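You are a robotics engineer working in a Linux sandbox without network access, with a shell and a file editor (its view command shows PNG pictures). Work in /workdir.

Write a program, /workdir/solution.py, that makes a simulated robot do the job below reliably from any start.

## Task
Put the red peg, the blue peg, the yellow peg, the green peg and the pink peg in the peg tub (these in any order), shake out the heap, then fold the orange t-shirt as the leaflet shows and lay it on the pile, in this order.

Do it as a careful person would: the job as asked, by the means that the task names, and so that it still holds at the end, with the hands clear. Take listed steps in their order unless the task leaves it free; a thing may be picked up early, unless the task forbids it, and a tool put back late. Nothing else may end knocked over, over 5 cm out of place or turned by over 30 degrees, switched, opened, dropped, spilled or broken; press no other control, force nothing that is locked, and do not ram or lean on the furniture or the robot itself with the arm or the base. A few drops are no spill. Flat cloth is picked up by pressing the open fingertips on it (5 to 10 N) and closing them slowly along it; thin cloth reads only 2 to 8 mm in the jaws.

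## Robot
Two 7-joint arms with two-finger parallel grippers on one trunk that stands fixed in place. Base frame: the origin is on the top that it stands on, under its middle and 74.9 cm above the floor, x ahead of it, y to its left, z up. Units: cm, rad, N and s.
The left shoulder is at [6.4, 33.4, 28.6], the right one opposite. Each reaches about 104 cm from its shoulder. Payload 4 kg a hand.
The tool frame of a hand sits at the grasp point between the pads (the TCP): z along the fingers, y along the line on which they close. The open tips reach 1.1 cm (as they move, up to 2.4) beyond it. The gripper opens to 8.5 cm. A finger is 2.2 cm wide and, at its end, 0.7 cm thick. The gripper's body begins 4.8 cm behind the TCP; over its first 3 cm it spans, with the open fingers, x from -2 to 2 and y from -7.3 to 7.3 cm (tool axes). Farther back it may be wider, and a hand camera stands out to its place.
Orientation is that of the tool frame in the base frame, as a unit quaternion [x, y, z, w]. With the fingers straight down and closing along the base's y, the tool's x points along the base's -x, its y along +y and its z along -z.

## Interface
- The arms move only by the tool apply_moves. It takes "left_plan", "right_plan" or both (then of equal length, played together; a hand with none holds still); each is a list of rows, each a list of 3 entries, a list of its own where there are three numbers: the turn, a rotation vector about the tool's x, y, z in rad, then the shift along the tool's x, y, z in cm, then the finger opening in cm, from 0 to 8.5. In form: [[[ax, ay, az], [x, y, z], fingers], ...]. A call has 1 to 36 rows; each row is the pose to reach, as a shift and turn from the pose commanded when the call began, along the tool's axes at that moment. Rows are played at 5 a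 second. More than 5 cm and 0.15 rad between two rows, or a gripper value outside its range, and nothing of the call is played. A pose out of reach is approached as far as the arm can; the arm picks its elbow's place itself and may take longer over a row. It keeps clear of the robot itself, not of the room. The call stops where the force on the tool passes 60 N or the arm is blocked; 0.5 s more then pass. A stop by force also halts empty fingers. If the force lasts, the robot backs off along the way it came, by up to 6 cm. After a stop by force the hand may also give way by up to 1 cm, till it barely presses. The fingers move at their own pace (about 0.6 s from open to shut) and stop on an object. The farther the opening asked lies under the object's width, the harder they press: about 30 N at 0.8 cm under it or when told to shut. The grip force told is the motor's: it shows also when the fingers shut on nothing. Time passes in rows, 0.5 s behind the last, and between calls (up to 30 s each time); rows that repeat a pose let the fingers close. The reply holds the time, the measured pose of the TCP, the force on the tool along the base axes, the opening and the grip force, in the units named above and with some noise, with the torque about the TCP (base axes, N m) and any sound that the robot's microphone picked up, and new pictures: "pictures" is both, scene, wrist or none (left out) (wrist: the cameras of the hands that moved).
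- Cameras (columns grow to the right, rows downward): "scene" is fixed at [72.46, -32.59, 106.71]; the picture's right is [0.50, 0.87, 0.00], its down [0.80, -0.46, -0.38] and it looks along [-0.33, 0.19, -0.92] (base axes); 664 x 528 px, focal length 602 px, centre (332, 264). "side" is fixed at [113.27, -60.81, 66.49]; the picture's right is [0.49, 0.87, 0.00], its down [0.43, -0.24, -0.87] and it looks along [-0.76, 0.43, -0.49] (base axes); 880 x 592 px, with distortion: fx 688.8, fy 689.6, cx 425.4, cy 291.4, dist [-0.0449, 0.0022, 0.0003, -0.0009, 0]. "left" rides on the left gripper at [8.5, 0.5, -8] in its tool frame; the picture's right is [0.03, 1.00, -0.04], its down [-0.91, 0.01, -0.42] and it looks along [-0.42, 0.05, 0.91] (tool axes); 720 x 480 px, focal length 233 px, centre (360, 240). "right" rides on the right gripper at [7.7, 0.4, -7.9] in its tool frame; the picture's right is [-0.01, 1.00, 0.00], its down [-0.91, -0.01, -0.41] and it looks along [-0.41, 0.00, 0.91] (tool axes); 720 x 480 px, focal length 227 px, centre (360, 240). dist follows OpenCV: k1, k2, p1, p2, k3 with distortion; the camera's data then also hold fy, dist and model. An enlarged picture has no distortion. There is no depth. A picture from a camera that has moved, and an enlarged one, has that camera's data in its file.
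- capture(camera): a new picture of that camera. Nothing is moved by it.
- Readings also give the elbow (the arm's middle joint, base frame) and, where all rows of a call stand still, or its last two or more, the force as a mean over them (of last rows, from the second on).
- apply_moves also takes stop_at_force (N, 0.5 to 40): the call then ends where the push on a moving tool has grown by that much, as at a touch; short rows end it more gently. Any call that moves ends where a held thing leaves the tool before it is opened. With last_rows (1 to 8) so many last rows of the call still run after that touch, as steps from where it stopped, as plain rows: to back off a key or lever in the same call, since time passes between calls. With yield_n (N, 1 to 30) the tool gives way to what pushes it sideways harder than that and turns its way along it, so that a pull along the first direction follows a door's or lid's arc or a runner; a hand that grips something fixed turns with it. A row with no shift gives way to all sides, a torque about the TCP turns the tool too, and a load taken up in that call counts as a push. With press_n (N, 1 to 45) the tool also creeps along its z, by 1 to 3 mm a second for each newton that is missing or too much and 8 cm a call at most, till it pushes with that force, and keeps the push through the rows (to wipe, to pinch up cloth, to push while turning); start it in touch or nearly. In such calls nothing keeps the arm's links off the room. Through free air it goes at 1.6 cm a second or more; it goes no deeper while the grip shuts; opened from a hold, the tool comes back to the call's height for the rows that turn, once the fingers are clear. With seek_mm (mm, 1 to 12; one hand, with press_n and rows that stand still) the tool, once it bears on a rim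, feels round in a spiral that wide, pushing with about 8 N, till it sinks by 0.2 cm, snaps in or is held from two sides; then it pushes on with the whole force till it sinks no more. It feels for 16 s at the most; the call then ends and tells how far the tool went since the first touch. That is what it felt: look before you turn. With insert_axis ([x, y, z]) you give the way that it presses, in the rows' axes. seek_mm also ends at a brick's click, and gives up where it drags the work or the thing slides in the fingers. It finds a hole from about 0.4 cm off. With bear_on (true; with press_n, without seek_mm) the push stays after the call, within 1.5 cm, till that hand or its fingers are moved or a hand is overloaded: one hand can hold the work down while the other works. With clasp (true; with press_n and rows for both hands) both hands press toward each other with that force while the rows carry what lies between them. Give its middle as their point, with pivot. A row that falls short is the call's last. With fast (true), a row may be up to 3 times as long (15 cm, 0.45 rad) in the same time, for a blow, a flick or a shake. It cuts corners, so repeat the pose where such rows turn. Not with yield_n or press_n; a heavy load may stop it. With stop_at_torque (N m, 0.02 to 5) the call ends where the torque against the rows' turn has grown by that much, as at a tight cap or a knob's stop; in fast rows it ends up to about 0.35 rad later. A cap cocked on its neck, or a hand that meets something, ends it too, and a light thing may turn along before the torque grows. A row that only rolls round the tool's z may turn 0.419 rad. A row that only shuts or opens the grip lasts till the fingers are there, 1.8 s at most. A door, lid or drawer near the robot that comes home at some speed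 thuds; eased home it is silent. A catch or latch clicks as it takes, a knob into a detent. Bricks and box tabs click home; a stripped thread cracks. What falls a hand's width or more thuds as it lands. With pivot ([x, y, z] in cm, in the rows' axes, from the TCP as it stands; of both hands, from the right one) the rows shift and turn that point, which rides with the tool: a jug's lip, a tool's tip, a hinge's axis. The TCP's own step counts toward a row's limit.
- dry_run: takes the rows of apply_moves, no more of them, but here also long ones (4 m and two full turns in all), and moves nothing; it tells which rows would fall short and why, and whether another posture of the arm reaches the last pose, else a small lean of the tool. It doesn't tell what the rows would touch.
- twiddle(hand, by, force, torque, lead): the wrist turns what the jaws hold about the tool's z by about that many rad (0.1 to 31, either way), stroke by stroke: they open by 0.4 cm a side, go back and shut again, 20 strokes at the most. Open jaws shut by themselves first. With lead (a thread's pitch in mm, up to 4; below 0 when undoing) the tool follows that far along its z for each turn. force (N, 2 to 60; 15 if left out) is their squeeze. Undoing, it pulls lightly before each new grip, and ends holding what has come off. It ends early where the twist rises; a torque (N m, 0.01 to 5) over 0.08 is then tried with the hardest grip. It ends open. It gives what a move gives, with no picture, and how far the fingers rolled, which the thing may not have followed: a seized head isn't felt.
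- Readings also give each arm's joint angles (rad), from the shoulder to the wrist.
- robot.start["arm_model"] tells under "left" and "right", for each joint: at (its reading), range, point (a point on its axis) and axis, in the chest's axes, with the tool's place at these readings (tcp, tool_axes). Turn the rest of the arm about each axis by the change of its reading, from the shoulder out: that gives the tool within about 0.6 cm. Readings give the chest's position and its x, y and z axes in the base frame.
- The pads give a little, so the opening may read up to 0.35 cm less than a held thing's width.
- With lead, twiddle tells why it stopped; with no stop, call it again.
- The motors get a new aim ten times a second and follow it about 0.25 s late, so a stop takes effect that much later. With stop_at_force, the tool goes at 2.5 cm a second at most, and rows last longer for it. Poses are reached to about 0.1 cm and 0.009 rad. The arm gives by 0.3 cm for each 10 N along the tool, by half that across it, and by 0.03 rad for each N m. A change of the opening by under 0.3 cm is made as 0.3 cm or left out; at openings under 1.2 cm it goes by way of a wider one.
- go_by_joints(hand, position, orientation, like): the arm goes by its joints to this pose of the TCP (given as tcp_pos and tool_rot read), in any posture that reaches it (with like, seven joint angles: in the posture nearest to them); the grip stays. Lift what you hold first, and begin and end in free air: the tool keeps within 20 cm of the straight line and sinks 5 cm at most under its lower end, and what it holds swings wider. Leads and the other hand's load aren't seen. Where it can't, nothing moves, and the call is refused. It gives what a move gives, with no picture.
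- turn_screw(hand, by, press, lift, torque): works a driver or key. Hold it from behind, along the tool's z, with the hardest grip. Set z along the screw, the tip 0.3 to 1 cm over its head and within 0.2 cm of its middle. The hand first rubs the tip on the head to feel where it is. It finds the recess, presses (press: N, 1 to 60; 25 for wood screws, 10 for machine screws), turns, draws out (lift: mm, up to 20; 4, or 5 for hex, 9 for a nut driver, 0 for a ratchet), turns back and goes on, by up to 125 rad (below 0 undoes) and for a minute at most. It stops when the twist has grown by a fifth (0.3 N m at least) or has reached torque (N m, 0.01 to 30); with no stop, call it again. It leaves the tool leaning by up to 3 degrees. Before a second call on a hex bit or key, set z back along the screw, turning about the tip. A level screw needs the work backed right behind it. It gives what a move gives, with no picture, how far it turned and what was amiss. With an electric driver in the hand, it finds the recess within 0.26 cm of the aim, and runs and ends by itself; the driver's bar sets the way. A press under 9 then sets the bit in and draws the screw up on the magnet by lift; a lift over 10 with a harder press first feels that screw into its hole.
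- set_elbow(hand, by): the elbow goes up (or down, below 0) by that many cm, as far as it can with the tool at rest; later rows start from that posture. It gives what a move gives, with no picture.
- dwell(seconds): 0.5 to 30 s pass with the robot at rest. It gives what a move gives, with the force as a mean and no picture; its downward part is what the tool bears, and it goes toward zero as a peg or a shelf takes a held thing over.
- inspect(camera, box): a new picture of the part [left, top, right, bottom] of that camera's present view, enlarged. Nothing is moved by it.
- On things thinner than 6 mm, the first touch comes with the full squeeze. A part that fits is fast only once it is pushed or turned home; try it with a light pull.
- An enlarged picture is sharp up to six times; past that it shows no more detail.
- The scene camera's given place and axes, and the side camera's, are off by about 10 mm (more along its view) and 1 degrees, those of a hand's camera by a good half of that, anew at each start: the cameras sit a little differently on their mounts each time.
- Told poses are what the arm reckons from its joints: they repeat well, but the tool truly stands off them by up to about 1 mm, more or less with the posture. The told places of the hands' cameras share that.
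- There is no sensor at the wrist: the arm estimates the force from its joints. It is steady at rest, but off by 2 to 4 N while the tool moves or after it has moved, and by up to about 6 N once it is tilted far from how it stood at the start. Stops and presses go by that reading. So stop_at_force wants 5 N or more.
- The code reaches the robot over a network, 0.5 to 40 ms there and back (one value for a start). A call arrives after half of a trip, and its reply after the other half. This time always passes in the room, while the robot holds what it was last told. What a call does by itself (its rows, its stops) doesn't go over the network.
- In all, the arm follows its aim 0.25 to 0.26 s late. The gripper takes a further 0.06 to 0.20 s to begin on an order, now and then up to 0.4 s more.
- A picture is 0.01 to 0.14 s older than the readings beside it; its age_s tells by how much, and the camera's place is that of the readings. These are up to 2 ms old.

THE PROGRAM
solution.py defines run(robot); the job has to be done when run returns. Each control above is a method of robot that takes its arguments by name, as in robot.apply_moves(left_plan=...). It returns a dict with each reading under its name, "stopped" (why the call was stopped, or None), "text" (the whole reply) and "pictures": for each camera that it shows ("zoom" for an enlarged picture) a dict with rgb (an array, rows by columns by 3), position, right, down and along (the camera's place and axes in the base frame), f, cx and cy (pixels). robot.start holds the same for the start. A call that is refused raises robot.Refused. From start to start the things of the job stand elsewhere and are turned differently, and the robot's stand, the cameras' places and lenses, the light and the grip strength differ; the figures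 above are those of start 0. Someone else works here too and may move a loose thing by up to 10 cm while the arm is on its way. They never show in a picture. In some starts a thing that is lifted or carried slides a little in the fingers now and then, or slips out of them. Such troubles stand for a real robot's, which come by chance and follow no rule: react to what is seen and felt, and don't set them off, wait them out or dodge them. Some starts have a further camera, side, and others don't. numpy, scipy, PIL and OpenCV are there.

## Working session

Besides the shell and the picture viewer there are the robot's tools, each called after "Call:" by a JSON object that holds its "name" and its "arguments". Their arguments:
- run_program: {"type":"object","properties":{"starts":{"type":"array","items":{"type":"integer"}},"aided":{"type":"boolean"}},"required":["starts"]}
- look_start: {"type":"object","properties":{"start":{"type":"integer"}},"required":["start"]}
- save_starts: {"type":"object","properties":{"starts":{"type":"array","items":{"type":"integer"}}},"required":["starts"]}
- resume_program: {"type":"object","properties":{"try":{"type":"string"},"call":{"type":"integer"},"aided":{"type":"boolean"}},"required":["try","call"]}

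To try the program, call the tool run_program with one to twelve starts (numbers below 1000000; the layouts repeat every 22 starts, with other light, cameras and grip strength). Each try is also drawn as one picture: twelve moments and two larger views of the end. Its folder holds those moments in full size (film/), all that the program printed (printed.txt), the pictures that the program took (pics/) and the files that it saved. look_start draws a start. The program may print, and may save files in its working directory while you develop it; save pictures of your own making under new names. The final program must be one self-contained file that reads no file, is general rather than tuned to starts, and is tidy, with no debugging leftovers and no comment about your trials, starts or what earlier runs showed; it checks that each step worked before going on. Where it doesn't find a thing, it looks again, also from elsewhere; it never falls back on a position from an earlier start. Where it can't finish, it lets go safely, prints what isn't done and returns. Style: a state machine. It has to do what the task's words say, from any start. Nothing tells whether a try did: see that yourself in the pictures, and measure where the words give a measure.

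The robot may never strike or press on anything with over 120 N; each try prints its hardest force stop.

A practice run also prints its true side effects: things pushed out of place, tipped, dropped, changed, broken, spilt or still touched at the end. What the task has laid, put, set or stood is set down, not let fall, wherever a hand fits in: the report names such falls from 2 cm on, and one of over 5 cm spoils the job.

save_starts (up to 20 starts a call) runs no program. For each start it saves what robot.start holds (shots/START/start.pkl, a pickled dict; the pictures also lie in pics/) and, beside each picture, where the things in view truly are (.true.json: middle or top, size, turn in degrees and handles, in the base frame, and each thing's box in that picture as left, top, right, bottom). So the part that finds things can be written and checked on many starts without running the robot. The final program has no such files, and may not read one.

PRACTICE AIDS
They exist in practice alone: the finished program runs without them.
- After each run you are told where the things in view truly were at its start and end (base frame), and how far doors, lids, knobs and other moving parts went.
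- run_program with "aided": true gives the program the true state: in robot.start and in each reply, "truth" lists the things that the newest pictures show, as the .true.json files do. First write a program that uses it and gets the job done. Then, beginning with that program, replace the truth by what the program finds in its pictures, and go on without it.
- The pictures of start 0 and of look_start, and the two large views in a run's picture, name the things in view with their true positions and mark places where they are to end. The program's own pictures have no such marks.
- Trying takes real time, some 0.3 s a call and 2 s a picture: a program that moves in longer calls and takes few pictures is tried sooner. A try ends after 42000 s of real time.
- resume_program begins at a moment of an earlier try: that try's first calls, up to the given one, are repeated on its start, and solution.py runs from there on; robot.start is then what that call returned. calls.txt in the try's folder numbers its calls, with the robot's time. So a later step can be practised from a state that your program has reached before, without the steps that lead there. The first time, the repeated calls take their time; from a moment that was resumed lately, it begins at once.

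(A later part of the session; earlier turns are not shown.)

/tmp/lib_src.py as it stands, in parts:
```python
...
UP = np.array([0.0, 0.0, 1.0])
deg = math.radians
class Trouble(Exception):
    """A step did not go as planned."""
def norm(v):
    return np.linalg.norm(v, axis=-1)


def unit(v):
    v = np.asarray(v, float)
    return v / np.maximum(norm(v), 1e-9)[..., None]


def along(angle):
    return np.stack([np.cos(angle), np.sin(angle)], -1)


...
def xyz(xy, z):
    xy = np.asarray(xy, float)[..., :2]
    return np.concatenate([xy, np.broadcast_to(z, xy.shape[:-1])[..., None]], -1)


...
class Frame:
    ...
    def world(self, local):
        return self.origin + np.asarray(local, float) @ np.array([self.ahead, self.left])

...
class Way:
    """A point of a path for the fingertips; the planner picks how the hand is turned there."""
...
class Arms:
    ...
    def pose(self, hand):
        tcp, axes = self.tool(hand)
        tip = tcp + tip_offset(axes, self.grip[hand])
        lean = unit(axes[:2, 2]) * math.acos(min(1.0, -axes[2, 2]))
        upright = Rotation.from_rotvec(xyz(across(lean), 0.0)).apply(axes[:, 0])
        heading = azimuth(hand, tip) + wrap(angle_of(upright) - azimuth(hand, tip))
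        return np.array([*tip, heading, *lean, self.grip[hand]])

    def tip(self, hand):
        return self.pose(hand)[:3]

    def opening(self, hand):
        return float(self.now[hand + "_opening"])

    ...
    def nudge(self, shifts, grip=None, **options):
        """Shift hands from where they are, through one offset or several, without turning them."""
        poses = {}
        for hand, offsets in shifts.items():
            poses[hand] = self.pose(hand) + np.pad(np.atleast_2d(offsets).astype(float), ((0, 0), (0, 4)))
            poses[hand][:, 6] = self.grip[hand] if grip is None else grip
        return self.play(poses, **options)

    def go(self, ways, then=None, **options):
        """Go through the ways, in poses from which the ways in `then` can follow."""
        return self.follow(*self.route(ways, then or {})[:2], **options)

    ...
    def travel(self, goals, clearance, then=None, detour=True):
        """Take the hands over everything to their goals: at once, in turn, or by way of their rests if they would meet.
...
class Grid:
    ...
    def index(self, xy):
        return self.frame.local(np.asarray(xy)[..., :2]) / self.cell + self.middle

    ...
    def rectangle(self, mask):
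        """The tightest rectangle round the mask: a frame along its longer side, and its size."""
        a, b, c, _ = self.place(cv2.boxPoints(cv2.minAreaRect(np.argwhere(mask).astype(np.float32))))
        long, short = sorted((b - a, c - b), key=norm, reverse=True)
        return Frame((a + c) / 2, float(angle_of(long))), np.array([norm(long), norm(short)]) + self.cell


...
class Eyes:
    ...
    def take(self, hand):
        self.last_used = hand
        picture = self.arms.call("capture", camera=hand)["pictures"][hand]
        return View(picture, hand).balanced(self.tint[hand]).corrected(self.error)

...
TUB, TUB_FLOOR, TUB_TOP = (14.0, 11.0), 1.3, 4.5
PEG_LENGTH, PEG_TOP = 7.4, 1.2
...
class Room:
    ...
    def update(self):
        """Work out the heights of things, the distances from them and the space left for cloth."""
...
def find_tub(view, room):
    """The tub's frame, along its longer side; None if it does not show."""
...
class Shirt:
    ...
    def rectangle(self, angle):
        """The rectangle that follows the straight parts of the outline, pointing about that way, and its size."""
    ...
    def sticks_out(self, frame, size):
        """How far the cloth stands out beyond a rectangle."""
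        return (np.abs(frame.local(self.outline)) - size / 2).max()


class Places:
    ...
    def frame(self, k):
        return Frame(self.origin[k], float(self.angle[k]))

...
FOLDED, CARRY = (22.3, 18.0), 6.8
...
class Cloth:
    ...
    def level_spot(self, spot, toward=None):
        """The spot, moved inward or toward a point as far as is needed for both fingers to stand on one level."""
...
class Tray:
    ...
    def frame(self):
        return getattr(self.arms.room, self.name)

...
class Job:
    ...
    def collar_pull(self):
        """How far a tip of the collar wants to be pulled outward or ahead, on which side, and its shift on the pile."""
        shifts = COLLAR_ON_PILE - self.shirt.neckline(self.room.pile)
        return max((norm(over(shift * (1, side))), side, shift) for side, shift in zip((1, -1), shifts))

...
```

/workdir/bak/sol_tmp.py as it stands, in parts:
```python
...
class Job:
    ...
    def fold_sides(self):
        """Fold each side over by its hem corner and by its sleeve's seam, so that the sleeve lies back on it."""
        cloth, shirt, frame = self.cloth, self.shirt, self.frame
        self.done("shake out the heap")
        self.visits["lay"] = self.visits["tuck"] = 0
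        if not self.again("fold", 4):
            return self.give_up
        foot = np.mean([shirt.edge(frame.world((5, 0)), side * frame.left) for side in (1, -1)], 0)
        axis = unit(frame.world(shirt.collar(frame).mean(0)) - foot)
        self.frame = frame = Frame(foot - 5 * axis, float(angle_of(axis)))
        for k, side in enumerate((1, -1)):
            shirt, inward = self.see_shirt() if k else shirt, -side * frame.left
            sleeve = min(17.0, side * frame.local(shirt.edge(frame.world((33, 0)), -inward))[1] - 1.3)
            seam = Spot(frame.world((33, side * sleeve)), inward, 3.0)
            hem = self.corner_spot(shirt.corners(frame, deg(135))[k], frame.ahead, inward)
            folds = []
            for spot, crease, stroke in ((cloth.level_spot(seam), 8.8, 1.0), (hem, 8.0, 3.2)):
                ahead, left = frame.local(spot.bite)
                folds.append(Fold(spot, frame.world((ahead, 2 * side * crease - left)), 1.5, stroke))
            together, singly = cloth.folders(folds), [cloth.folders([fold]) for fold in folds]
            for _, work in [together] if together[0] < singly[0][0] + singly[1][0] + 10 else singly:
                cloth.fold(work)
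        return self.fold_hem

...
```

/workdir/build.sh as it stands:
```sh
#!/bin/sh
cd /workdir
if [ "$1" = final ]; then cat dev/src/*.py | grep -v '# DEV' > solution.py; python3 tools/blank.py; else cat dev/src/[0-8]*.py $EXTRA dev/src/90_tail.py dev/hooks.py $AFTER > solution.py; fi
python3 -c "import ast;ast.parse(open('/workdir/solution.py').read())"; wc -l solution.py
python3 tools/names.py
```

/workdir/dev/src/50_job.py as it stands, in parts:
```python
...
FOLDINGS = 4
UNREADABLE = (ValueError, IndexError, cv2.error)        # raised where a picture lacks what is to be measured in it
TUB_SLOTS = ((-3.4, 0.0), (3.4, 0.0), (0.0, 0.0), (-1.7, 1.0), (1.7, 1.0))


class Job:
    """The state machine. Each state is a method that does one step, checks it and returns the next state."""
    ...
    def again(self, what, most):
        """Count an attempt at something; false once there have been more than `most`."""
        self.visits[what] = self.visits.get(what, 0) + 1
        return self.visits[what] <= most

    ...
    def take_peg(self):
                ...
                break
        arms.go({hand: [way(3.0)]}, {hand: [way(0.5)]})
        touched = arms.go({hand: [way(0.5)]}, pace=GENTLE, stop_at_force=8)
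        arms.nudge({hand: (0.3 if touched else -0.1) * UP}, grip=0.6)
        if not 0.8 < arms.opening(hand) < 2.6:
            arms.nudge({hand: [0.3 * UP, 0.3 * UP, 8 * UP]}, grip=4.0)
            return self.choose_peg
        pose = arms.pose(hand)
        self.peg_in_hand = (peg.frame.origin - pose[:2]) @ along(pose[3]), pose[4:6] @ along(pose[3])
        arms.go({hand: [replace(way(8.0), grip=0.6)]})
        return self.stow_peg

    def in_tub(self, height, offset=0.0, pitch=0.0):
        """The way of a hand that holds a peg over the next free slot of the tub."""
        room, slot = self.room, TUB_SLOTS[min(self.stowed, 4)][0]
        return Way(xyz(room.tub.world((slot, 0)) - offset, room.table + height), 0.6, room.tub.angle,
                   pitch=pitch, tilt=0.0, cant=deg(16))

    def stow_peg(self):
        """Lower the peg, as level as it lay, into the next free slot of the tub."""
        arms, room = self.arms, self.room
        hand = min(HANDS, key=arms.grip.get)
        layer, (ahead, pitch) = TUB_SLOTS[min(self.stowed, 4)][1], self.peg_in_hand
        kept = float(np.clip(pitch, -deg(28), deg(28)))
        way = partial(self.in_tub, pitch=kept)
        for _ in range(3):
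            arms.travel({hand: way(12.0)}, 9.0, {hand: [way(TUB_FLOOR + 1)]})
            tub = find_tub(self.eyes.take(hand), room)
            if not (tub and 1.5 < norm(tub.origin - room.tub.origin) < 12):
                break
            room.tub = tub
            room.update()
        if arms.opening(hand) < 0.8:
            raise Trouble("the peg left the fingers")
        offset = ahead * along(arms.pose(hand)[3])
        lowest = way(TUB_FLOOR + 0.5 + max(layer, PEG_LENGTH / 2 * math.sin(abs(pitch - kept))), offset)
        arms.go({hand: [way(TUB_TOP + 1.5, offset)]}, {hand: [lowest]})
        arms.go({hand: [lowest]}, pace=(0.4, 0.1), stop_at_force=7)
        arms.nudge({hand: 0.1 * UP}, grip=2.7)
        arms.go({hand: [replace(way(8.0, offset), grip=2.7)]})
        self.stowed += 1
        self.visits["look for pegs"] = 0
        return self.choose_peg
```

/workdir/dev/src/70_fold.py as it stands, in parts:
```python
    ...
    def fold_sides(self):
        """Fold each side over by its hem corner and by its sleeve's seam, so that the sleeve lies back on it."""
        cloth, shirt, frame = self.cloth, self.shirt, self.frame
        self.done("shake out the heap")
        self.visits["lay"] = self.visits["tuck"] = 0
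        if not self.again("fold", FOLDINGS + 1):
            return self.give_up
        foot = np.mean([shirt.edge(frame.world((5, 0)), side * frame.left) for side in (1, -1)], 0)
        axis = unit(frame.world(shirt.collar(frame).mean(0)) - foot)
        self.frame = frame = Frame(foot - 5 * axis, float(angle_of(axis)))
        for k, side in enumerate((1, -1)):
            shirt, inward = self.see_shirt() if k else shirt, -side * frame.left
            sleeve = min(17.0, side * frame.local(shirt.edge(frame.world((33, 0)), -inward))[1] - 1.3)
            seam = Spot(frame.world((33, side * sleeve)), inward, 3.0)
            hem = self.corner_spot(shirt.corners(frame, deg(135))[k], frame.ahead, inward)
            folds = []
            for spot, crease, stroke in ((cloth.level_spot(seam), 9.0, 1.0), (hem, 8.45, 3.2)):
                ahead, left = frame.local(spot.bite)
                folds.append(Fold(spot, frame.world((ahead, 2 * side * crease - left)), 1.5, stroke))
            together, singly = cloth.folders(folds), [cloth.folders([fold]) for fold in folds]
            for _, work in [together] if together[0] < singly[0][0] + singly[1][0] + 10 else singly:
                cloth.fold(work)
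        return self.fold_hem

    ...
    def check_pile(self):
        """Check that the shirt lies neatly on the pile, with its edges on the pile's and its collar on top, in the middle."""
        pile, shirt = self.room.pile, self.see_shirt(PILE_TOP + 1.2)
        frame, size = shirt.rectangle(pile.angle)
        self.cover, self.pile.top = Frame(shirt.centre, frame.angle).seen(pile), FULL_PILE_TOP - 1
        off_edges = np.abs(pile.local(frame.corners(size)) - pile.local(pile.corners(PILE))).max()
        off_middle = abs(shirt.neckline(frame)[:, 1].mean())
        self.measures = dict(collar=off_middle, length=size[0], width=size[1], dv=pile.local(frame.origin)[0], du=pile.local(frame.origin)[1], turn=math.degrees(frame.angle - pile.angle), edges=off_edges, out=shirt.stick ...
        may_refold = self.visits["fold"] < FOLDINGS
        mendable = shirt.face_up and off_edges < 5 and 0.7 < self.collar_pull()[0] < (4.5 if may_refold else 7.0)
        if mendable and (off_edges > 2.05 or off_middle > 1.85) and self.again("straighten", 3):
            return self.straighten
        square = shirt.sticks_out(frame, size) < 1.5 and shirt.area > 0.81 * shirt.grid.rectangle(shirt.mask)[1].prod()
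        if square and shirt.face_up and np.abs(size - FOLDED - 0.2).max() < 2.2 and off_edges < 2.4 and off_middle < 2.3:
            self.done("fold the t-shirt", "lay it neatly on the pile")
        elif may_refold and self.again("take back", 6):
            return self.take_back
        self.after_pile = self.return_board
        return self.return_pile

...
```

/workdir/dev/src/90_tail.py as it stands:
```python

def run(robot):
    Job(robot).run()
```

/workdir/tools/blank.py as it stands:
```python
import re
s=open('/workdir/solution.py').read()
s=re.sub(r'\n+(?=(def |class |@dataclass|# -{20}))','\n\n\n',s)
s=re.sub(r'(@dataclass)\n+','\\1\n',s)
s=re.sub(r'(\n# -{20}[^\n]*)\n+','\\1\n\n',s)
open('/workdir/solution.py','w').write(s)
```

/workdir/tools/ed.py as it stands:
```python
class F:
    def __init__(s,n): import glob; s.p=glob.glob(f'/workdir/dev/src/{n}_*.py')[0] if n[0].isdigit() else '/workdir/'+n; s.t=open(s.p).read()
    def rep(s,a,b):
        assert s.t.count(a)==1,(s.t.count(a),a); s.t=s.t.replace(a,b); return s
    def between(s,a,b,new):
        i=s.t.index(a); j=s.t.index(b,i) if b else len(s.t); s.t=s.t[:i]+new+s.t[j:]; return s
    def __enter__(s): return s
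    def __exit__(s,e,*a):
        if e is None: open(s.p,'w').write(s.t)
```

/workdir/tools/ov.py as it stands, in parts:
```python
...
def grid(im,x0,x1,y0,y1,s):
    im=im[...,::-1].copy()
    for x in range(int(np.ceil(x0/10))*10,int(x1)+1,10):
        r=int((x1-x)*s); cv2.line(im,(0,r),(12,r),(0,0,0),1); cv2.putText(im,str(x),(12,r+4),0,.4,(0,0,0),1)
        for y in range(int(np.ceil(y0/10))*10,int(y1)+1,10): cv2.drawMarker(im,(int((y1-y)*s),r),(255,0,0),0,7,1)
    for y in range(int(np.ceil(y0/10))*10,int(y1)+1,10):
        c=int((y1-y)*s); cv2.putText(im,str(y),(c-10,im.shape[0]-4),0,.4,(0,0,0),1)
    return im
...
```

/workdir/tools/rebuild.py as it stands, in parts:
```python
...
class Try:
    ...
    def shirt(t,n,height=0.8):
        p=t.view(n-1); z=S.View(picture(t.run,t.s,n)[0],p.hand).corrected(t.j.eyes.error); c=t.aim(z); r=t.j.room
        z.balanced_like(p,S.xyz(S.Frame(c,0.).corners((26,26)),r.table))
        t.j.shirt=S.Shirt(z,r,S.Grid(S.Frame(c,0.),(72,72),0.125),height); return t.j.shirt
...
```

View /workdir/view/a.png

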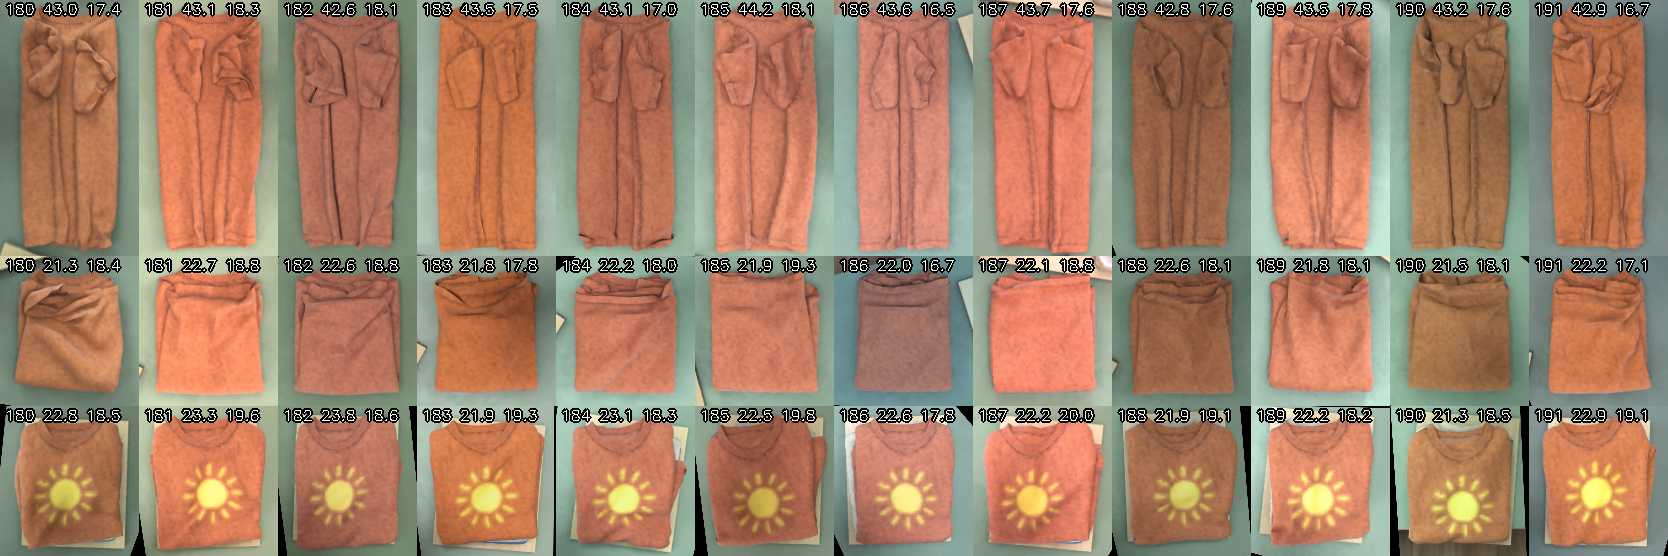

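```bash
cd /workdir && python3 - <<'E'
import sys,re; sys.path.insert(0,'tools')
from ed import F
s=open('dev/src/50_job.py').read()
a=s.index("        arms.go({hand: [replace(way(8.0), grip=0.6)]})")
s=s[:a]+'''        arms.go({hand: [replace(way(8.0), grip=0.6)]})
        return self.carry_peg

    def in_tub(self, height, offset=0.0, pitch=0.0):
        """The way of a hand that took a peg at that pitch and holds it over the next free slot of the tub."""
        room, slot, kept = self.room, TUB_SLOTS[min(self.stowed, 4)][0], float(np.clip(pitch, -deg(28), deg(28)))
        dip = PEG_LENGTH / 2 * math.sin(abs(pitch - kept))
        return Way(xyz(room.tub.world((slot, 0)) - offset, room.table + height + dip), 0.6, room.tub.angle,
                   pitch=kept, tilt=0.0, cant=deg(16))

    def carry_peg(self):
        """Bring the peg just over the tub's rim; if the tub is not where it was, look for it from higher up."""
        arms, room = self.arms, self.room
        hand, _, pitch = self.peg_in_hand
        way = partial(self.in_tub, pitch=pitch)
        inward, onward = unit((way(0.0).at - arms.tip(hand))[:2]), {hand: [way(TUB_FLOOR + 1)]}
        arms.travel({hand: replace(way(9.0, 10 * inward), slack=deg(15), tilt=deg(14))}, 9.0, onward)
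        arms.go({hand: [way(OVER_RIM, 6 * inward), way(OVER_RIM)]}, onward)
        for attempt in range(3):
            tub = find_tub(self.eyes.take(hand), room)
            moved = norm(tub.origin - room.tub.origin) if tub else np.inf
            if moved < 1.5 or attempt and moved > 12:
                break
            if attempt:
                room.tub = tub
                room.update()
            arms.travel({hand: way(12.0)}, 9.0, onward)
        if arms.opening(hand) < 0.8:
            raise Trouble("the peg left the fingers")
        return self.stow_peg

    def stow_peg(self):
        """Lower the peg, as level as it lay, into the next free slot of the tub."""
        arms, (hand, ahead, pitch) = self.arms, self.peg_in_hand
        offset, layer = ahead * along(arms.pose(hand)[3]), TUB_SLOTS[min(self.stowed, 4)][1]
        above, lowest, clear = (self.in_tub(height, offset, pitch) for height in (OVER_RIM, TUB_FLOOR + 0.5 + layer, 8.0))
        self.stowed += 1
        self.visits["look for pegs"] = 0
        arms.go({hand: [above]}, {hand: [lowest]})
        arms.go({hand: [lowest]}, pace=(0.4, 0.1), stop_at_force=7)
        arms.nudge({hand: 0.1 * UP}, grip=2.7)
        arms.go({hand: [replace(clear, grip=2.7)]})
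        return self.choose_peg

'''
open('dev/src/50_job.py','w').write(s)
with F('50') as f:
    f.rep("self.peg_in_hand = (peg.frame.origin","self.peg_in_hand = hand, (peg.frame.origin")
    f.rep("(-1.7, 1.0), (1.7, 1.0))\n","(-1.7, 1.0), (1.7, 1.0))\nOVER_RIM = TUB_TOP + 1.5\n")
with F('70') as f:
    f.rep("(cloth.level_spot(seam), 9.0, 1.0)","(cloth.level_spot(seam), 8.8, 1.0)")
    f.rep('''        may_refold = self.visits["fold"] < FOLDINGS
        mendable = shirt.face_up and off_edges < 5 and 0.7 < self.collar_pull()[0] < (4.5 if may_refold else 7.0)
        if mendable and (off_edges > 2.05 or off_middle > 1.85) and self.again("straighten", 3):
            return self.straighten
        square = shirt.sticks_out(frame, size) < 1.5 and shirt.area > 0.81 * shirt.grid.rectangle(shirt.mask)[1].prod()
        if square and shirt.face_up and np.abs(size - FOLDED - 0.2).max() < 2.2 and off_edges < 2.4 and off_middle < 2.3:
''','''        excess = max(*np.abs(size - FOLDED - (0.3, 0.0)) - 1.7, off_edges - 1.95, shirt.sticks_out(frame, size) - 1.05)
        square = shirt.area > 0.81 * shirt.grid.rectangle(shirt.mask)[1].prod()
        neat = shirt.face_up and square and excess < np.interp(self.visits["fold"], (1, FOLDINGS - 1), (0.0, 0.45))
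        may_refold = self.visits["fold"] < FOLDINGS
        mendable = shirt.face_up and off_edges < 5 and 0.7 < self.collar_pull()[0] < (4.5 if may_refold else 7.0)
        if mendable and not (neat and off_middle < 1.85) and self.again("straighten", 3):
            return self.straighten
        if neat and off_middle < 2.3:
''')
    f.rep('''        """Check that the shirt lies neatly on the pile, with its edges on the pile's and its collar on top, in the middle."""
''','''        """Check that the shirt lies neatly on the pile, with its edges on the pile's and its collar on top, in the middle.

        The leaflet's limits hold at first; they widen to the task's as the attempts are used up.
        """
''')
E
cat > dev/upto_pegs.py <<'E'
def _only(self): return None
_only.__name__ = "study_pile"
Job.study_pile = _only
E
AFTER=dev/upto_pegs.py ./build.sh
```

```text
2462 solution.py
undefined spot pt 680
```

Call:
{"name": "run_program", "arguments": {"starts": [181,185,148,61,5,138,40,99,36,182,174,21], "aided": true}}

```text
start 181: the program ran to its end; ended at 160 s after 103 calls; force stops 0; side effects: none; picture: runs/051_start181/film.png
truly, at the start (base frame, cm): red peg middle [22.6, -22.3, 1.4], turned 100.0 degrees; peg tub inside top [26.7, -10.3, 1.2], turned 6.0 degrees; blue peg middle [15.4, -22.2, 0.5], turned 114.0 degrees; yellow peg middle [33.4, -21.4, 1.4], turned 97.0 degrees; green peg middle [20.4, -36.3, 1.2], turned -26.0 degrees; pink peg middle [32.4, -30.8, 1.4], turned 103.0 degrees; orange t-shirt middle [56.9, 0.5, 3.0], its own corners (two of the hem, then the upper outer ends) [[58.6, -7.3, 0.0], [56.6, -0.3, 0.0], [65.8, 6.9, 0.0], [50.1, -6.2, 0.0]], the middle of its top edge [57.7, 9.1, 0.4],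 21% lying open; peg tub middle [26.7, -10.3, 2.6], turned 6.0 degrees; peg board middle [27.8, -20.2, 0.3], turned 6.0 degrees
truly, at the end (base frame, cm): red peg middle [23.2, -10.9, 1.8], turned 100.0 degrees; peg tub inside top [26.7, -10.3, 1.2], turned 6.0 degrees; blue peg middle [27.0, -10.3, 1.8], turned 94.0 degrees; yellow peg middle [30.3, -9.9, 1.8], turned 94.0 degrees; green peg middle [28.5, -10.9, 1.9], turned -86.0 degrees; pink peg middle [25.1, -10.3, 1.8], turned 96.0 degrees; orange t-shirt middle [56.9, 0.5, 3.0], its own corners (two of the hem, then the upper outer ends) [[58.6, -7.3, 0.0], [56.6, -0.3, 0.0], [65.8, 6.9, 0.0], [50.1, -6.2, 0.0]], the middle of its top edge [57.7, 9.1, 0.4], 21% lying open; peg board middle [27.8, -20.2, 0.3], turned 6.0 degrees; peg tub middle [26.7, -10.3, 2.6], turned 6.0 degrees

start 185: the program ran to its end; ended at 158 s after 103 calls; force stops 0; side effects: none; picture: runs/051_start185/film.png
truly, at the start (base frame, cm): red peg middle [18.4, -21.3, 0.9], turned 95.0 degrees; peg tub inside top [23.5, -9.7, 0.7], turned 1.0 degrees; blue peg middle [23.8, -20.9, 0.9], turned 89.0 degrees; yellow peg middle [8.2, -12.1, 0.0], turned -116.0 degrees; green peg middle [9.9, -23.0, 0.0], turned 136.0 degrees; pink peg middle [27.4, -30.6, 0.9], turned 98.0 degrees; orange t-shirt middle [54.4, 3.8, 2.6], its own corners (two of the hem, then the upper outer ends) [[56.3, -3.9, -0.4], [54.1, 3.1, -0.4], [63.2, 10.5, -0.5], [47.8, -3.0, -0.5]], the middle of its top edge [55.1, 12.5, -0.1], 20% lying open; folding leaflet middle [47.9, 28.4, 12.7], turned 2.0 degrees; peg board middle [23.8, -19.7, -0.1], turned 1.0 degrees; peg tub middle [23.5, -9.7, 2.1], turned 1.0 degrees
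truly, at the end (base frame, cm): red peg middle [27.1, -9.7, 1.3], turned 90.0 degrees; peg tub inside top [23.5, -9.7, 0.7], turned 1.0 degrees; blue peg middle [19.7, -10.0, 1.3], turned 96.0 degrees; yellow peg middle [23.6, -9.9, 1.3], turned -87.0 degrees; green peg middle [25.2, -9.6, 1.3], turned 94.0 degrees; pink peg middle [21.9, -9.7, 1.3], turned 88.0 degrees; orange t-shirt middle [54.4, 3.8, 2.6], its own corners (two of the hem, then the upper outer ends) [[56.3, -3.9, -0.4], [54.1, 3.1, -0.4], [63.2, 10.5, -0.5], [47.8, -3.0, -0.5]], the middle of its top edge [55.1, 12.5, -0.1], 20% lying open; peg tub middle [23.5, -9.7, 2.1], turned 1.0 degrees; peg board middle [23.8, -19.7, -0.1], turned 1.0 degrees

start 148: the program ran to its end; ended at 272 s after 157 calls; force stops 0; side effects: none; picture: runs/051_start148/film.png
truly, at the start (base frame, cm): red peg middle [27.1, 70.4, -0.4], turned 165.0 degrees; peg tub inside top [41.1, 43.1, 0.3], turned -145.0 degrees; blue peg middle [34.7, 52.3, 0.5], turned -57.0 degrees; yellow peg middle [29.9, 49.7, 0.5], turned -54.0 degrees; green peg middle [32.0, 62.5, 0.5], turned -61.0 degrees; pink peg middle [26.3, 58.4, 0.5], turned -48.0 degrees; orange t-shirt middle [14.3, 14.5, 2.2], its own corners (two of the hem, then the upper outer ends) [[10.1, 21.3, -0.8], [14.3, 15.3, -0.8], [8.0, 5.5, -0.9], [18.5, 23.0, -0.9]], the middle of its top edge [16.3, 6.1, -0.5], 21% lying open; folding leaflet middle [33.6, -5.3, 12.3], turned -130.0 degrees; peg board middle [35.4, 51.3, -0.5], turned -145.0 degrees
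truly, at the end (base frame, cm): red peg middle [42.4, 44.1, 0.9], turned 125.0 degrees; peg tub inside top [41.1, 43.1, 0.3], turned -145.0 degrees; blue peg middle [38.0, 41.1, 0.9], turned -56.0 degrees; yellow peg middle [43.8, 45.0, 0.9], turned -56.0 degrees; green peg middle [39.3, 41.7, 1.1], turned -54.0 degrees; pink peg middle [41.2, 42.9, 0.9], turned -55.0 degrees; orange t-shirt middle [14.3, 14.5, 2.2], its own corners (two of the hem, then the upper outer ends) [[10.1, 21.3, -0.8], [14.3, 15.3, -0.8], [8.0, 5.5, -0.9], [18.5, 23.0, -0.9]], the middle of its top edge [16.3, 6.1, -0.5], 21% lying open; peg tub middle [41.1, 43.1, 1.7], turned -145.0 degrees; peg board middle [35.4, 51.3, -0.5], turned -145.0 degrees

start 61: the program ran to its end; ended at 160 s after 98 calls; force stops 0; side effects: none; picture: runs/051_start61/film.png
truly, at the start (base frame, cm): red peg middle [17.6, -30.3, 0.5], turned 8.0 degrees; peg tub inside top [19.4, -16.7, 1.2], turned 86.0 degrees; blue peg middle [30.5, -17.4, 1.4], turned 174.0 degrees; yellow peg middle [31.5, -12.1, 1.4], turned 177.0 degrees; green peg middle [46.7, -25.5, 0.7], turned -118.0 degrees; pink peg middle [43.1, -14.0, 1.4], turned -83.0 degrees; orange t-shirt middle [14.9, 16.5, 3.1], its own corners (two of the hem, then the upper outer ends) [[22.7, 18.0, 0.1], [15.6, 16.2, 0.1], [8.7, 25.6, 0.0], [21.4, 9.6, 0.0]], the middle of its top edge [6.3, 17.6, 0.4], 21% lying open
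truly, at the end (base frame, cm): red peg middle [19.5, -16.1, 1.8], turned -5.0 degrees; peg tub inside top [19.4, -16.7, 1.2], turned 86.0 degrees; blue peg middle [18.9, -20.0, 1.8], turned 175.0 degrees; yellow peg middle [19.5, -13.2, 1.8], turned 175.0 degrees; green peg middle [19.5, -14.4, 2.7], turned 172.0 degrees; pink peg middle [19.3, -17.5, 2.0], turned 173.0 degrees; orange t-shirt middle [14.9, 16.5, 3.1], its own corners (two of the hem, then the upper outer ends) [[22.7, 18.0, 0.1], [15.6, 16.2, 0.1], [8.7, 25.6, 0.0], [21.4, 9.6, 0.0]], the middle of its top edge [6.3, 17.6, 0.4], 21% lying open; peg board middle [29.3, -17.4, 0.4], turned 86.0 degrees; peg tub middle [19.4, -16.7, 2.6], turned 86.0 degrees; folded cream t-shirt middle [37.5, 45.5, 3.9], turned 101.0 degrees; folded blue t-shirt middle [37.3, 45.7, 1.8], turned 99.0 degrees; pile board middle [37.5, 46.0, 0.4], turned 100.0 degrees

start 5: the program ran to its end; ended at 134 s after 96 calls; force stops 0; side effects: none; picture: runs/051_start5/film.png
truly, at the start (base frame, cm): red peg middle [22.6, -22.3, 1.4], turned 101.0 degrees; peg tub inside top [26.7, -10.3, 1.2], turned 7.0 degrees; blue peg middle [15.4, -22.2, 0.5], turned 114.0 degrees; yellow peg middle [33.4, -21.4, 1.4], turned 98.0 degrees; green peg middle [20.4, -36.3, 1.2], turned -26.0 degrees; pink peg middle [32.4, -30.8, 1.4], turned 104.0 degrees; orange t-shirt middle [56.9, 0.5, 3.0], its own corners (two of the hem, then the upper outer ends) [[58.6, -7.3, 0.0], [56.6, -0.3, 0.0], [65.8, 6.9, 0.0], [50.1, -6.2, 0.0]], the middle of its top edge [57.7, 9.1, 0.4], 21% lying open; peg tub middle [26.7, -10.3, 2.6], turned 7.0 degrees; peg board middle [27.8, -20.2, 0.3], turned 7.0 degrees
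truly, at the end (base frame, cm): red peg middle [23.0, -10.7, 1.8], turned 98.0 degrees; peg tub inside top [26.7, -10.2, 1.2], turned 7.0 degrees; blue peg middle [26.8, -10.4, 1.8], turned 92.0 degrees; yellow peg middle [30.4, -9.9, 1.8], turned 95.0 degrees; green peg middle [28.8, -10.3, 1.8], turned -84.0 degrees; pink peg middle [25.0, -10.4, 1.8], turned 93.0 degrees; orange t-shirt middle [56.9, 0.5, 3.0], its own corners (two of the hem, then the upper outer ends) [[58.6, -7.3, 0.0], [56.6, -0.3, 0.0], [65.8, 6.9, 0.0], [50.1, -6.2, 0.0]], the middle of its top edge [57.7, 9.1, 0.4], 21% lying open; peg tub middle [26.7, -10.2, 2.6], turned 7.0 degrees; peg board middle [27.8, -20.2, 0.3], turned 7.0 degrees

start 138: the program ran to its end; ended at 142 s after 95 calls; force stops 0; side effects: green peg was let fall 2 cm into its place; picture: runs/051_start138/film.png
truly, at the start (base frame, cm): red peg middle [18.6, -22.6, 1.5], turned 96.0 degrees; peg tub inside top [23.5, -10.9, 1.3], turned 2.0 degrees; blue peg middle [29.8, -37.3, 1.4], turned 75.0 degrees; yellow peg middle [29.4, -22.5, 1.5], turned 93.0 degrees; green peg middle [14.8, -38.2, 1.2], turned -119.0 degrees; pink peg middle [11.4, -14.6, 0.6], turned 75.0 degrees; orange t-shirt middle [59.3, -3.8, 3.1], its own corners (two of the hem, then the upper outer ends) [[63.1, -10.8, 0.1], [59.3, -4.5, 0.1], [66.2, 4.9, 0.1], [54.7, -12.0, 0.1]], the middle of its top edge [57.9, 4.8, 0.5], 21% lying open; peg tub middle [23.5, -10.9, 2.7], turned 2.0 degrees
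truly, at the end (base frame, cm): red peg middle [19.9, -11.4, 1.9], turned 98.0 degrees; peg tub inside top [23.5, -10.9, 1.3], turned 2.0 degrees; blue peg middle [21.9, -11.1, 1.9], turned 96.0 degrees; yellow peg middle [23.6, -11.1, 1.9], turned 92.0 degrees; green peg middle [25.3, -10.9, 1.9], turned -85.0 degrees; pink peg middle [27.0, -10.7, 1.9], turned 94.0 degrees; orange t-shirt middle [59.3, -3.8, 3.1], its own corners (two of the hem, then the upper outer ends) [[63.1, -10.8, 0.1], [59.3, -4.5, 0.1], [66.2, 4.9, 0.1], [54.7, -12.0, 0.1]], the middle of its top edge [57.9, 4.8, 0.5], 21% lying open; peg tub middle [23.5, -10.9, 2.7], turned 2.0 degrees; peg board middle [24.0, -20.9, 0.4], turned 2.0 degrees

start 40: the program ran to its end; ended at 149 s after 94 calls; force stops 0; side effects: none; picture: runs/051_start40/film.png
truly, at the start (base frame, cm): red peg middle [15.6, -35.0, -0.1], turned -84.0 degrees; peg tub inside top [24.6, -10.0, 0.6], turned 5.0 degrees; blue peg middle [25.7, -21.1, 0.8], turned 93.0 degrees; yellow peg middle [31.1, -21.2, 0.8], turned 96.0 degrees; green peg middle [12.2, -11.9, -0.1], turned -64.0 degrees; pink peg middle [29.8, -33.6, 0.8], turned -19.0 degrees; orange t-shirt middle [57.8, 0.1, 2.5], its own corners (two of the hem, then the upper outer ends) [[61.3, -7.1, -0.5], [57.8, -0.7, -0.5], [65.1, 8.4, -0.6], [52.8, -7.9, -0.6]], the middle of its top edge [56.7, 8.7, -0.2], 21% lying open; folding leaflet middle [49.3, 25.9, 12.6], turned 0.0 degrees; peg tub middle [24.6, -10.0, 2.0], turned 5.0 degrees; peg board middle [25.5, -20.0, -0.2], turned 5.0 degrees
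truly, at the end (base frame, cm): red peg middle [26.0, -9.7, 2.4], turned -78.0 degrees; peg tub inside top [24.6, -10.0, 0.6], turned 5.0 degrees; blue peg middle [21.5, -10.6, 1.2], turned 97.0 degrees; yellow peg middle [24.9, -9.9, 1.2], turned 95.0 degrees; green peg middle [28.1, -9.6, 1.2], turned -86.0 degrees; pink peg middle [23.1, -10.6, 1.2], turned -85.0 degrees; orange t-shirt middle [57.8, 0.1, 2.5], its own corners (two of the hem, then the upper outer ends) [[61.3, -7.1, -0.5], [57.8, -0.7, -0.5], [65.1, 8.4, -0.6], [52.8, -7.9, -0.6]], the middle of its top edge [56.7, 8.7, -0.2], 21% lying open; peg tub middle [24.6, -10.0, 2.0], turned 5.0 degrees; peg board middle [25.5, -20.0, -0.2], turned 5.0 degrees; folding leaflet middle [49.3, 25.9, 12.6], turned 0.0 degrees

start 99: the program ran to its end; ended at 135 s after 94 calls; force stops 0; side effects: none; picture: runs/051_start99/film.png
truly, at the start (base frame, cm): red peg middle [13.2, -18.8, 0.5], turned 103.0 degrees; peg tub inside top [24.8, -9.1, 1.2], turned 3.0 degrees; blue peg middle [25.3, -20.3, 1.4], turned 91.0 degrees; yellow peg middle [30.7, -20.6, 1.4], turned 94.0 degrees; green peg middle [22.1, -30.4, 1.4], turned 87.0 degrees; pink peg middle [30.3, -33.7, 1.4], turned -150.0 degrees; orange t-shirt middle [61.8, 0.4, 3.0], its own corners (two of the hem, then the upper outer ends) [[62.8, -7.5, 0.0], [61.5, -0.3, 0.0], [71.3, 6.0, 0.0], [54.5, -5.7, 0.0]], the middle of its top edge [63.5, 8.9, 0.4], 21% lying open; peg tub middle [24.8, -9.1, 2.6], turned 3.0 degrees; peg board middle [25.2, -19.1, 0.3], turned 3.0 degrees
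truly, at the end (base frame, cm): red peg middle [24.7, -9.0, 1.8], turned 89.0 degrees; peg tub inside top [24.8, -9.1, 1.2], turned 3.0 degrees; blue peg middle [21.3, -9.5, 1.8], turned 94.0 degrees; yellow peg middle [28.2, -9.1, 1.8], turned 93.0 degrees; green peg middle [23.0, -9.3, 1.8], turned 93.0 degrees; pink peg middle [26.4, -9.1, 1.8], turned -88.0 degrees; orange t-shirt middle [61.8, 0.4, 3.0], its own corners (two of the hem, then the upper outer ends) [[62.8, -7.5, 0.0], [61.5, -0.3, 0.0], [71.3, 6.0, 0.0], [54.5, -5.7, 0.0]], the middle of its top edge [63.5, 8.9, 0.4], 21% lying open; peg tub middle [24.8, -9.1, 2.6], turned 3.0 degrees; peg board middle [25.2, -19.1, 0.3], turned 3.0 degrees

start 36: the program ran to its end; ended at 152 s after 104 calls; force stops 0; side effects: none; picture: runs/051_start36/film.png
truly, at the start (base frame, cm): red peg middle [28.3, -26.8, 1.0], turned -177.0 degrees; peg tub inside top [16.9, -21.2, 0.8], turned 89.0 degrees; blue peg middle [28.1, -21.4, 1.0], turned 177.0 degrees; yellow peg middle [28.7, -16.0, 1.0], turned -180.0 degrees; green peg middle [40.9, -32.4, 0.6], turned -117.0 degrees; pink peg middle [24.2, -35.0, 0.1], turned -87.0 degrees; orange t-shirt middle [10.0, 15.5, 2.7], its own corners (two of the hem, then the upper outer ends) [[17.8, 16.6, -0.4], [10.7, 15.2, -0.4], [4.3, 25.0, -0.4], [16.1, 8.3, -0.4]], the middle of its top edge [1.5, 17.1, 0.0], 21% lying open; peg board middle [26.9, -21.3, 0.0], turned 89.0 degrees
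truly, at the end (base frame, cm): red peg middle [16.9, -20.2, 1.4], turned -179.0 degrees; peg tub inside top [16.9, -20.8, 0.8], turned 90.0 degrees; blue peg middle [17.1, -16.2, 1.4], turned 176.0 degrees; yellow peg middle [17.2, -24.0, 1.4], turned 179.0 degrees; green peg middle [16.8, -21.7, 1.6], turned -179.0 degrees; pink peg middle [16.9, -18.5, 1.4], turned 176.0 degrees; orange t-shirt middle [10.0, 15.5, 2.7], its own corners (two of the hem, then the upper outer ends) [[17.8, 16.6, -0.4], [10.7, 15.2, -0.4], [4.3, 25.0, -0.4], [16.1, 8.3, -0.4]], the middle of its top edge [1.5, 17.1, 0.0], 21% lying open; peg tub middle [16.9, -20.8, 2.2], turned 90.0 degrees; peg board middle [26.9, -21.3, 0.0], turned 89.0 degrees

start 182: the program ran to its end; ended at 152 s after 95 calls; force stops 0; side effects: none; picture: runs/051_start182/film.png
truly, at the start (base frame, cm): red peg middle [18.6, -22.6, 1.5], turned 96.0 degrees; peg tub inside top [23.5, -10.9, 1.3], turned 2.0 degrees; blue peg middle [29.8, -37.3, 1.4], turned 75.0 degrees; yellow peg middle [29.4, -22.5, 1.5], turned 93.0 degrees; green peg middle [14.8, -38.2, 1.2], turned -119.0 degrees; pink peg middle [11.4, -14.6, 0.6], turned 75.0 degrees; orange t-shirt middle [59.3, -3.8, 3.1], its own corners (two of the hem, then the upper outer ends) [[63.1, -10.8, 0.1], [59.3, -4.5, 0.1], [66.2, 4.9, 0.1], [54.7, -12.0, 0.1]], the middle of its top edge [57.9, 4.8, 0.5], 21% lying open; peg tub middle [23.5, -10.9, 2.7], turned 2.0 degrees; folding leaflet middle [65.6, 23.1, 13.2], turned 6.0 degrees
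truly, at the end (base frame, cm): red peg middle [27.0, -11.0, 1.9], turned 92.0 degrees; peg tub inside top [23.5, -11.0, 1.3], turned 2.0 degrees; blue peg middle [20.6, -11.2, 2.1], turned 93.0 degrees; yellow peg middle [23.1, -11.0, 1.9], turned 96.0 degrees; green peg middle [25.2, -10.7, 1.9], turned -86.0 degrees; pink peg middle [19.0, -10.8, 1.9], turned 102.0 degrees; orange t-shirt middle [59.3, -3.8, 3.1], its own corners (two of the hem, then the upper outer ends) [[63.1, -10.8, 0.1], [59.3, -4.5, 0.1], [66.2, 4.9, 0.1], [54.7, -12.0, 0.1]], the middle of its top edge [57.9, 4.8, 0.5], 21% lying open; peg board middle [24.0, -20.9, 0.4], turned 2.0 degrees; peg tub middle [23.5, -11.0, 2.7], turned 2.0 degrees; folding leaflet middle [65.6, 23.1, 13.2], turned 6.0 degrees

start 174: the program ran to its end; ended at 157 s after 98 calls; force stops 0; side effects: none; picture: runs/051_start174/film.png
truly, at the start (base frame, cm): red peg middle [23.6, -16.3, 0.7], turned 177.0 degrees; peg tub inside top [12.8, -9.6, 0.5], turned 83.0 degrees; blue peg middle [24.0, -10.9, 0.7], turned 171.0 degrees; yellow peg middle [25.2, -5.6, 0.7], turned 174.0 degrees; green peg middle [35.2, -25.9, -0.2], turned -60.0 degrees; pink peg middle [36.7, -9.6, 0.7], turned 91.0 degrees; orange t-shirt middle [30.9, 19.6, 2.1], its own corners (two of the hem, then the upper outer ends) [[38.4, 20.2, 0.0], [34.6, 20.8, -0.6], [28.4, 30.7, -0.7], [37.5, 17.4, -0.7]], the middle of its top edge [24.6, 22.5, -0.7], 19% lying open; peg board middle [22.8, -10.7, -0.3], turned 83.0 degrees; peg tub middle [12.8, -9.6, 1.9], turned 83.0 degrees
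truly, at the end (base frame, cm): red peg middle [13.6, -5.2, 1.1], turned 164.0 degrees; peg tub inside top [12.8, -9.6, 0.5], turned 83.0 degrees; blue peg middle [12.2, -12.7, 1.1], turned 173.0 degrees; yellow peg middle [12.6, -11.0, 1.1], turned 169.0 degrees; green peg middle [13.5, -7.1, 1.3], turned -9.0 degrees; pink peg middle [13.1, -9.4, 1.1], turned -9.0 degrees; orange t-shirt middle [30.9, 19.6, 2.1], its own corners (two of the hem, then the upper outer ends) [[38.4, 20.2, 0.0], [34.6, 20.8, -0.6], [28.4, 30.7, -0.7], [37.5, 17.4, -0.7]], the middle of its top edge [24.6, 22.5, -0.7], 19% lying open; peg board middle [22.8, -10.7, -0.3], turned 83.0 degrees; peg tub middle [12.8, -9.6, 1.9], turned 83.0 degrees

start 21: the program ran to its end; ended at 138 s after 96 calls; force stops 0; side effects: none; picture: runs/051_start21/film.png
truly, at the start (base frame, cm): red peg middle [53.8, -44.3, 1.1], turned 178.0 degrees; peg tub inside top [42.9, -37.7, 0.9], turned 84.0 degrees; blue peg middle [54.1, -38.9, 1.1], turned 172.0 degrees; yellow peg middle [51.3, -52.3, 0.2], turned 130.0 degrees; green peg middle [69.0, -36.5, 1.1], turned 72.0 degrees; pink peg middle [64.8, -53.6, 0.2], turned 45.0 degrees; orange t-shirt middle [37.7, -8.3, 2.8], its own corners (two of the hem, then the upper outer ends) [[45.6, -8.1, -0.2], [38.3, -8.7, -0.2], [33.1, 1.7, -0.3], [42.9, -16.2, -0.3]], the middle of its top edge [29.4, -5.8, 0.2], 21% lying open; peg tub middle [42.9, -37.7, 2.3], turned 84.0 degrees; peg board middle [52.9, -38.7, 0.1], turned 84.0 degrees; folding leaflet middle [16.3, 0.2, 12.9], turned 83.0 degrees
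truly, at the end (base frame, cm): red peg middle [43.4, -34.4, 1.5], turned 174.0 degrees; peg tub inside top [42.9, -37.7, 0.9], turned 84.0 degrees; blue peg middle [42.9, -41.2, 1.5], turned 174.0 degrees; yellow peg middle [43.5, -37.7, 1.5], turned -5.0 degrees; green peg middle [43.3, -39.6, 1.5], turned -7.0 degrees; pink peg middle [43.3, -36.0, 2.7], turned -7.0 degrees; orange t-shirt middle [37.7, -8.3, 2.8], its own corners (two of the hem, then the upper outer ends) [[45.6, -8.1, -0.2], [38.3, -8.7, -0.2], [33.1, 1.7, -0.3], [42.9, -16.2, -0.3]], the middle of its top edge [29.4, -5.8, 0.2], 21% lying open; peg tub middle [42.9, -37.7, 2.3], turned 84.0 degrees; peg board middle [52.9, -38.7, 0.1], turned 84.0 degrees; folded cream t-shirt middle [57.2, 30.7, 3.7], turned 93.0 degrees; folded blue t-shirt middle [57.0, 31.0, 1.5], turned 90.0 degrees; pile board middle [57.3, 31.2, 0.1], turned 92.0 degrees
```

```bash
cd /workdir && ls && ls runs | tail -30 && cat build.sh && wc -l dev/src/*
```

```text
bak
build.sh
dev
pics
runs
shots
solution.py
start0
tools
view
049_start174
049_start175
049_start176
049_start177
049_start178
049_start179
050_start180
050_start181
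050_start182
050_start183
050_start184
050_start185
050_start186
050_start187
050_start188
050_start189
050_start190
050_start191
051_start138
051_start148
051_start174
051_start181
051_start182
051_start185
051_start21
051_start36
051_start40
051_start5
051_start61
051_start99
#!/bin/sh
cd /workdir
if [ "$1" = final ]; then cat dev/src/*.py | grep -v '# DEV' > solution.py; python3 tools/blank.py; else cat dev/src/[0-8]*.py $EXTRA dev/src/90_tail.py dev/hooks.py $AFTER > solution.py; fi
python3 -c "import ast;ast.parse(open('/workdir/solution.py').read())"; wc -l solution.py
python3 tools/names.py
   102 dev/src/00_head.py
   474 dev/src/10_arms.py
   148 dev/src/20_view.py
    67 dev/src/22_eyes.py
   284 dev/src/25_room.py
   223 dev/src/30_shirt.py
    53 dev/src/35_layout.py
   298 dev/src/40_cloth.py
   273 dev/src/50_job.py
   203 dev/src/60_spread.py
   259 dev/src/70_fold.py
     3 dev/src/90_tail.py
  2387 total
```

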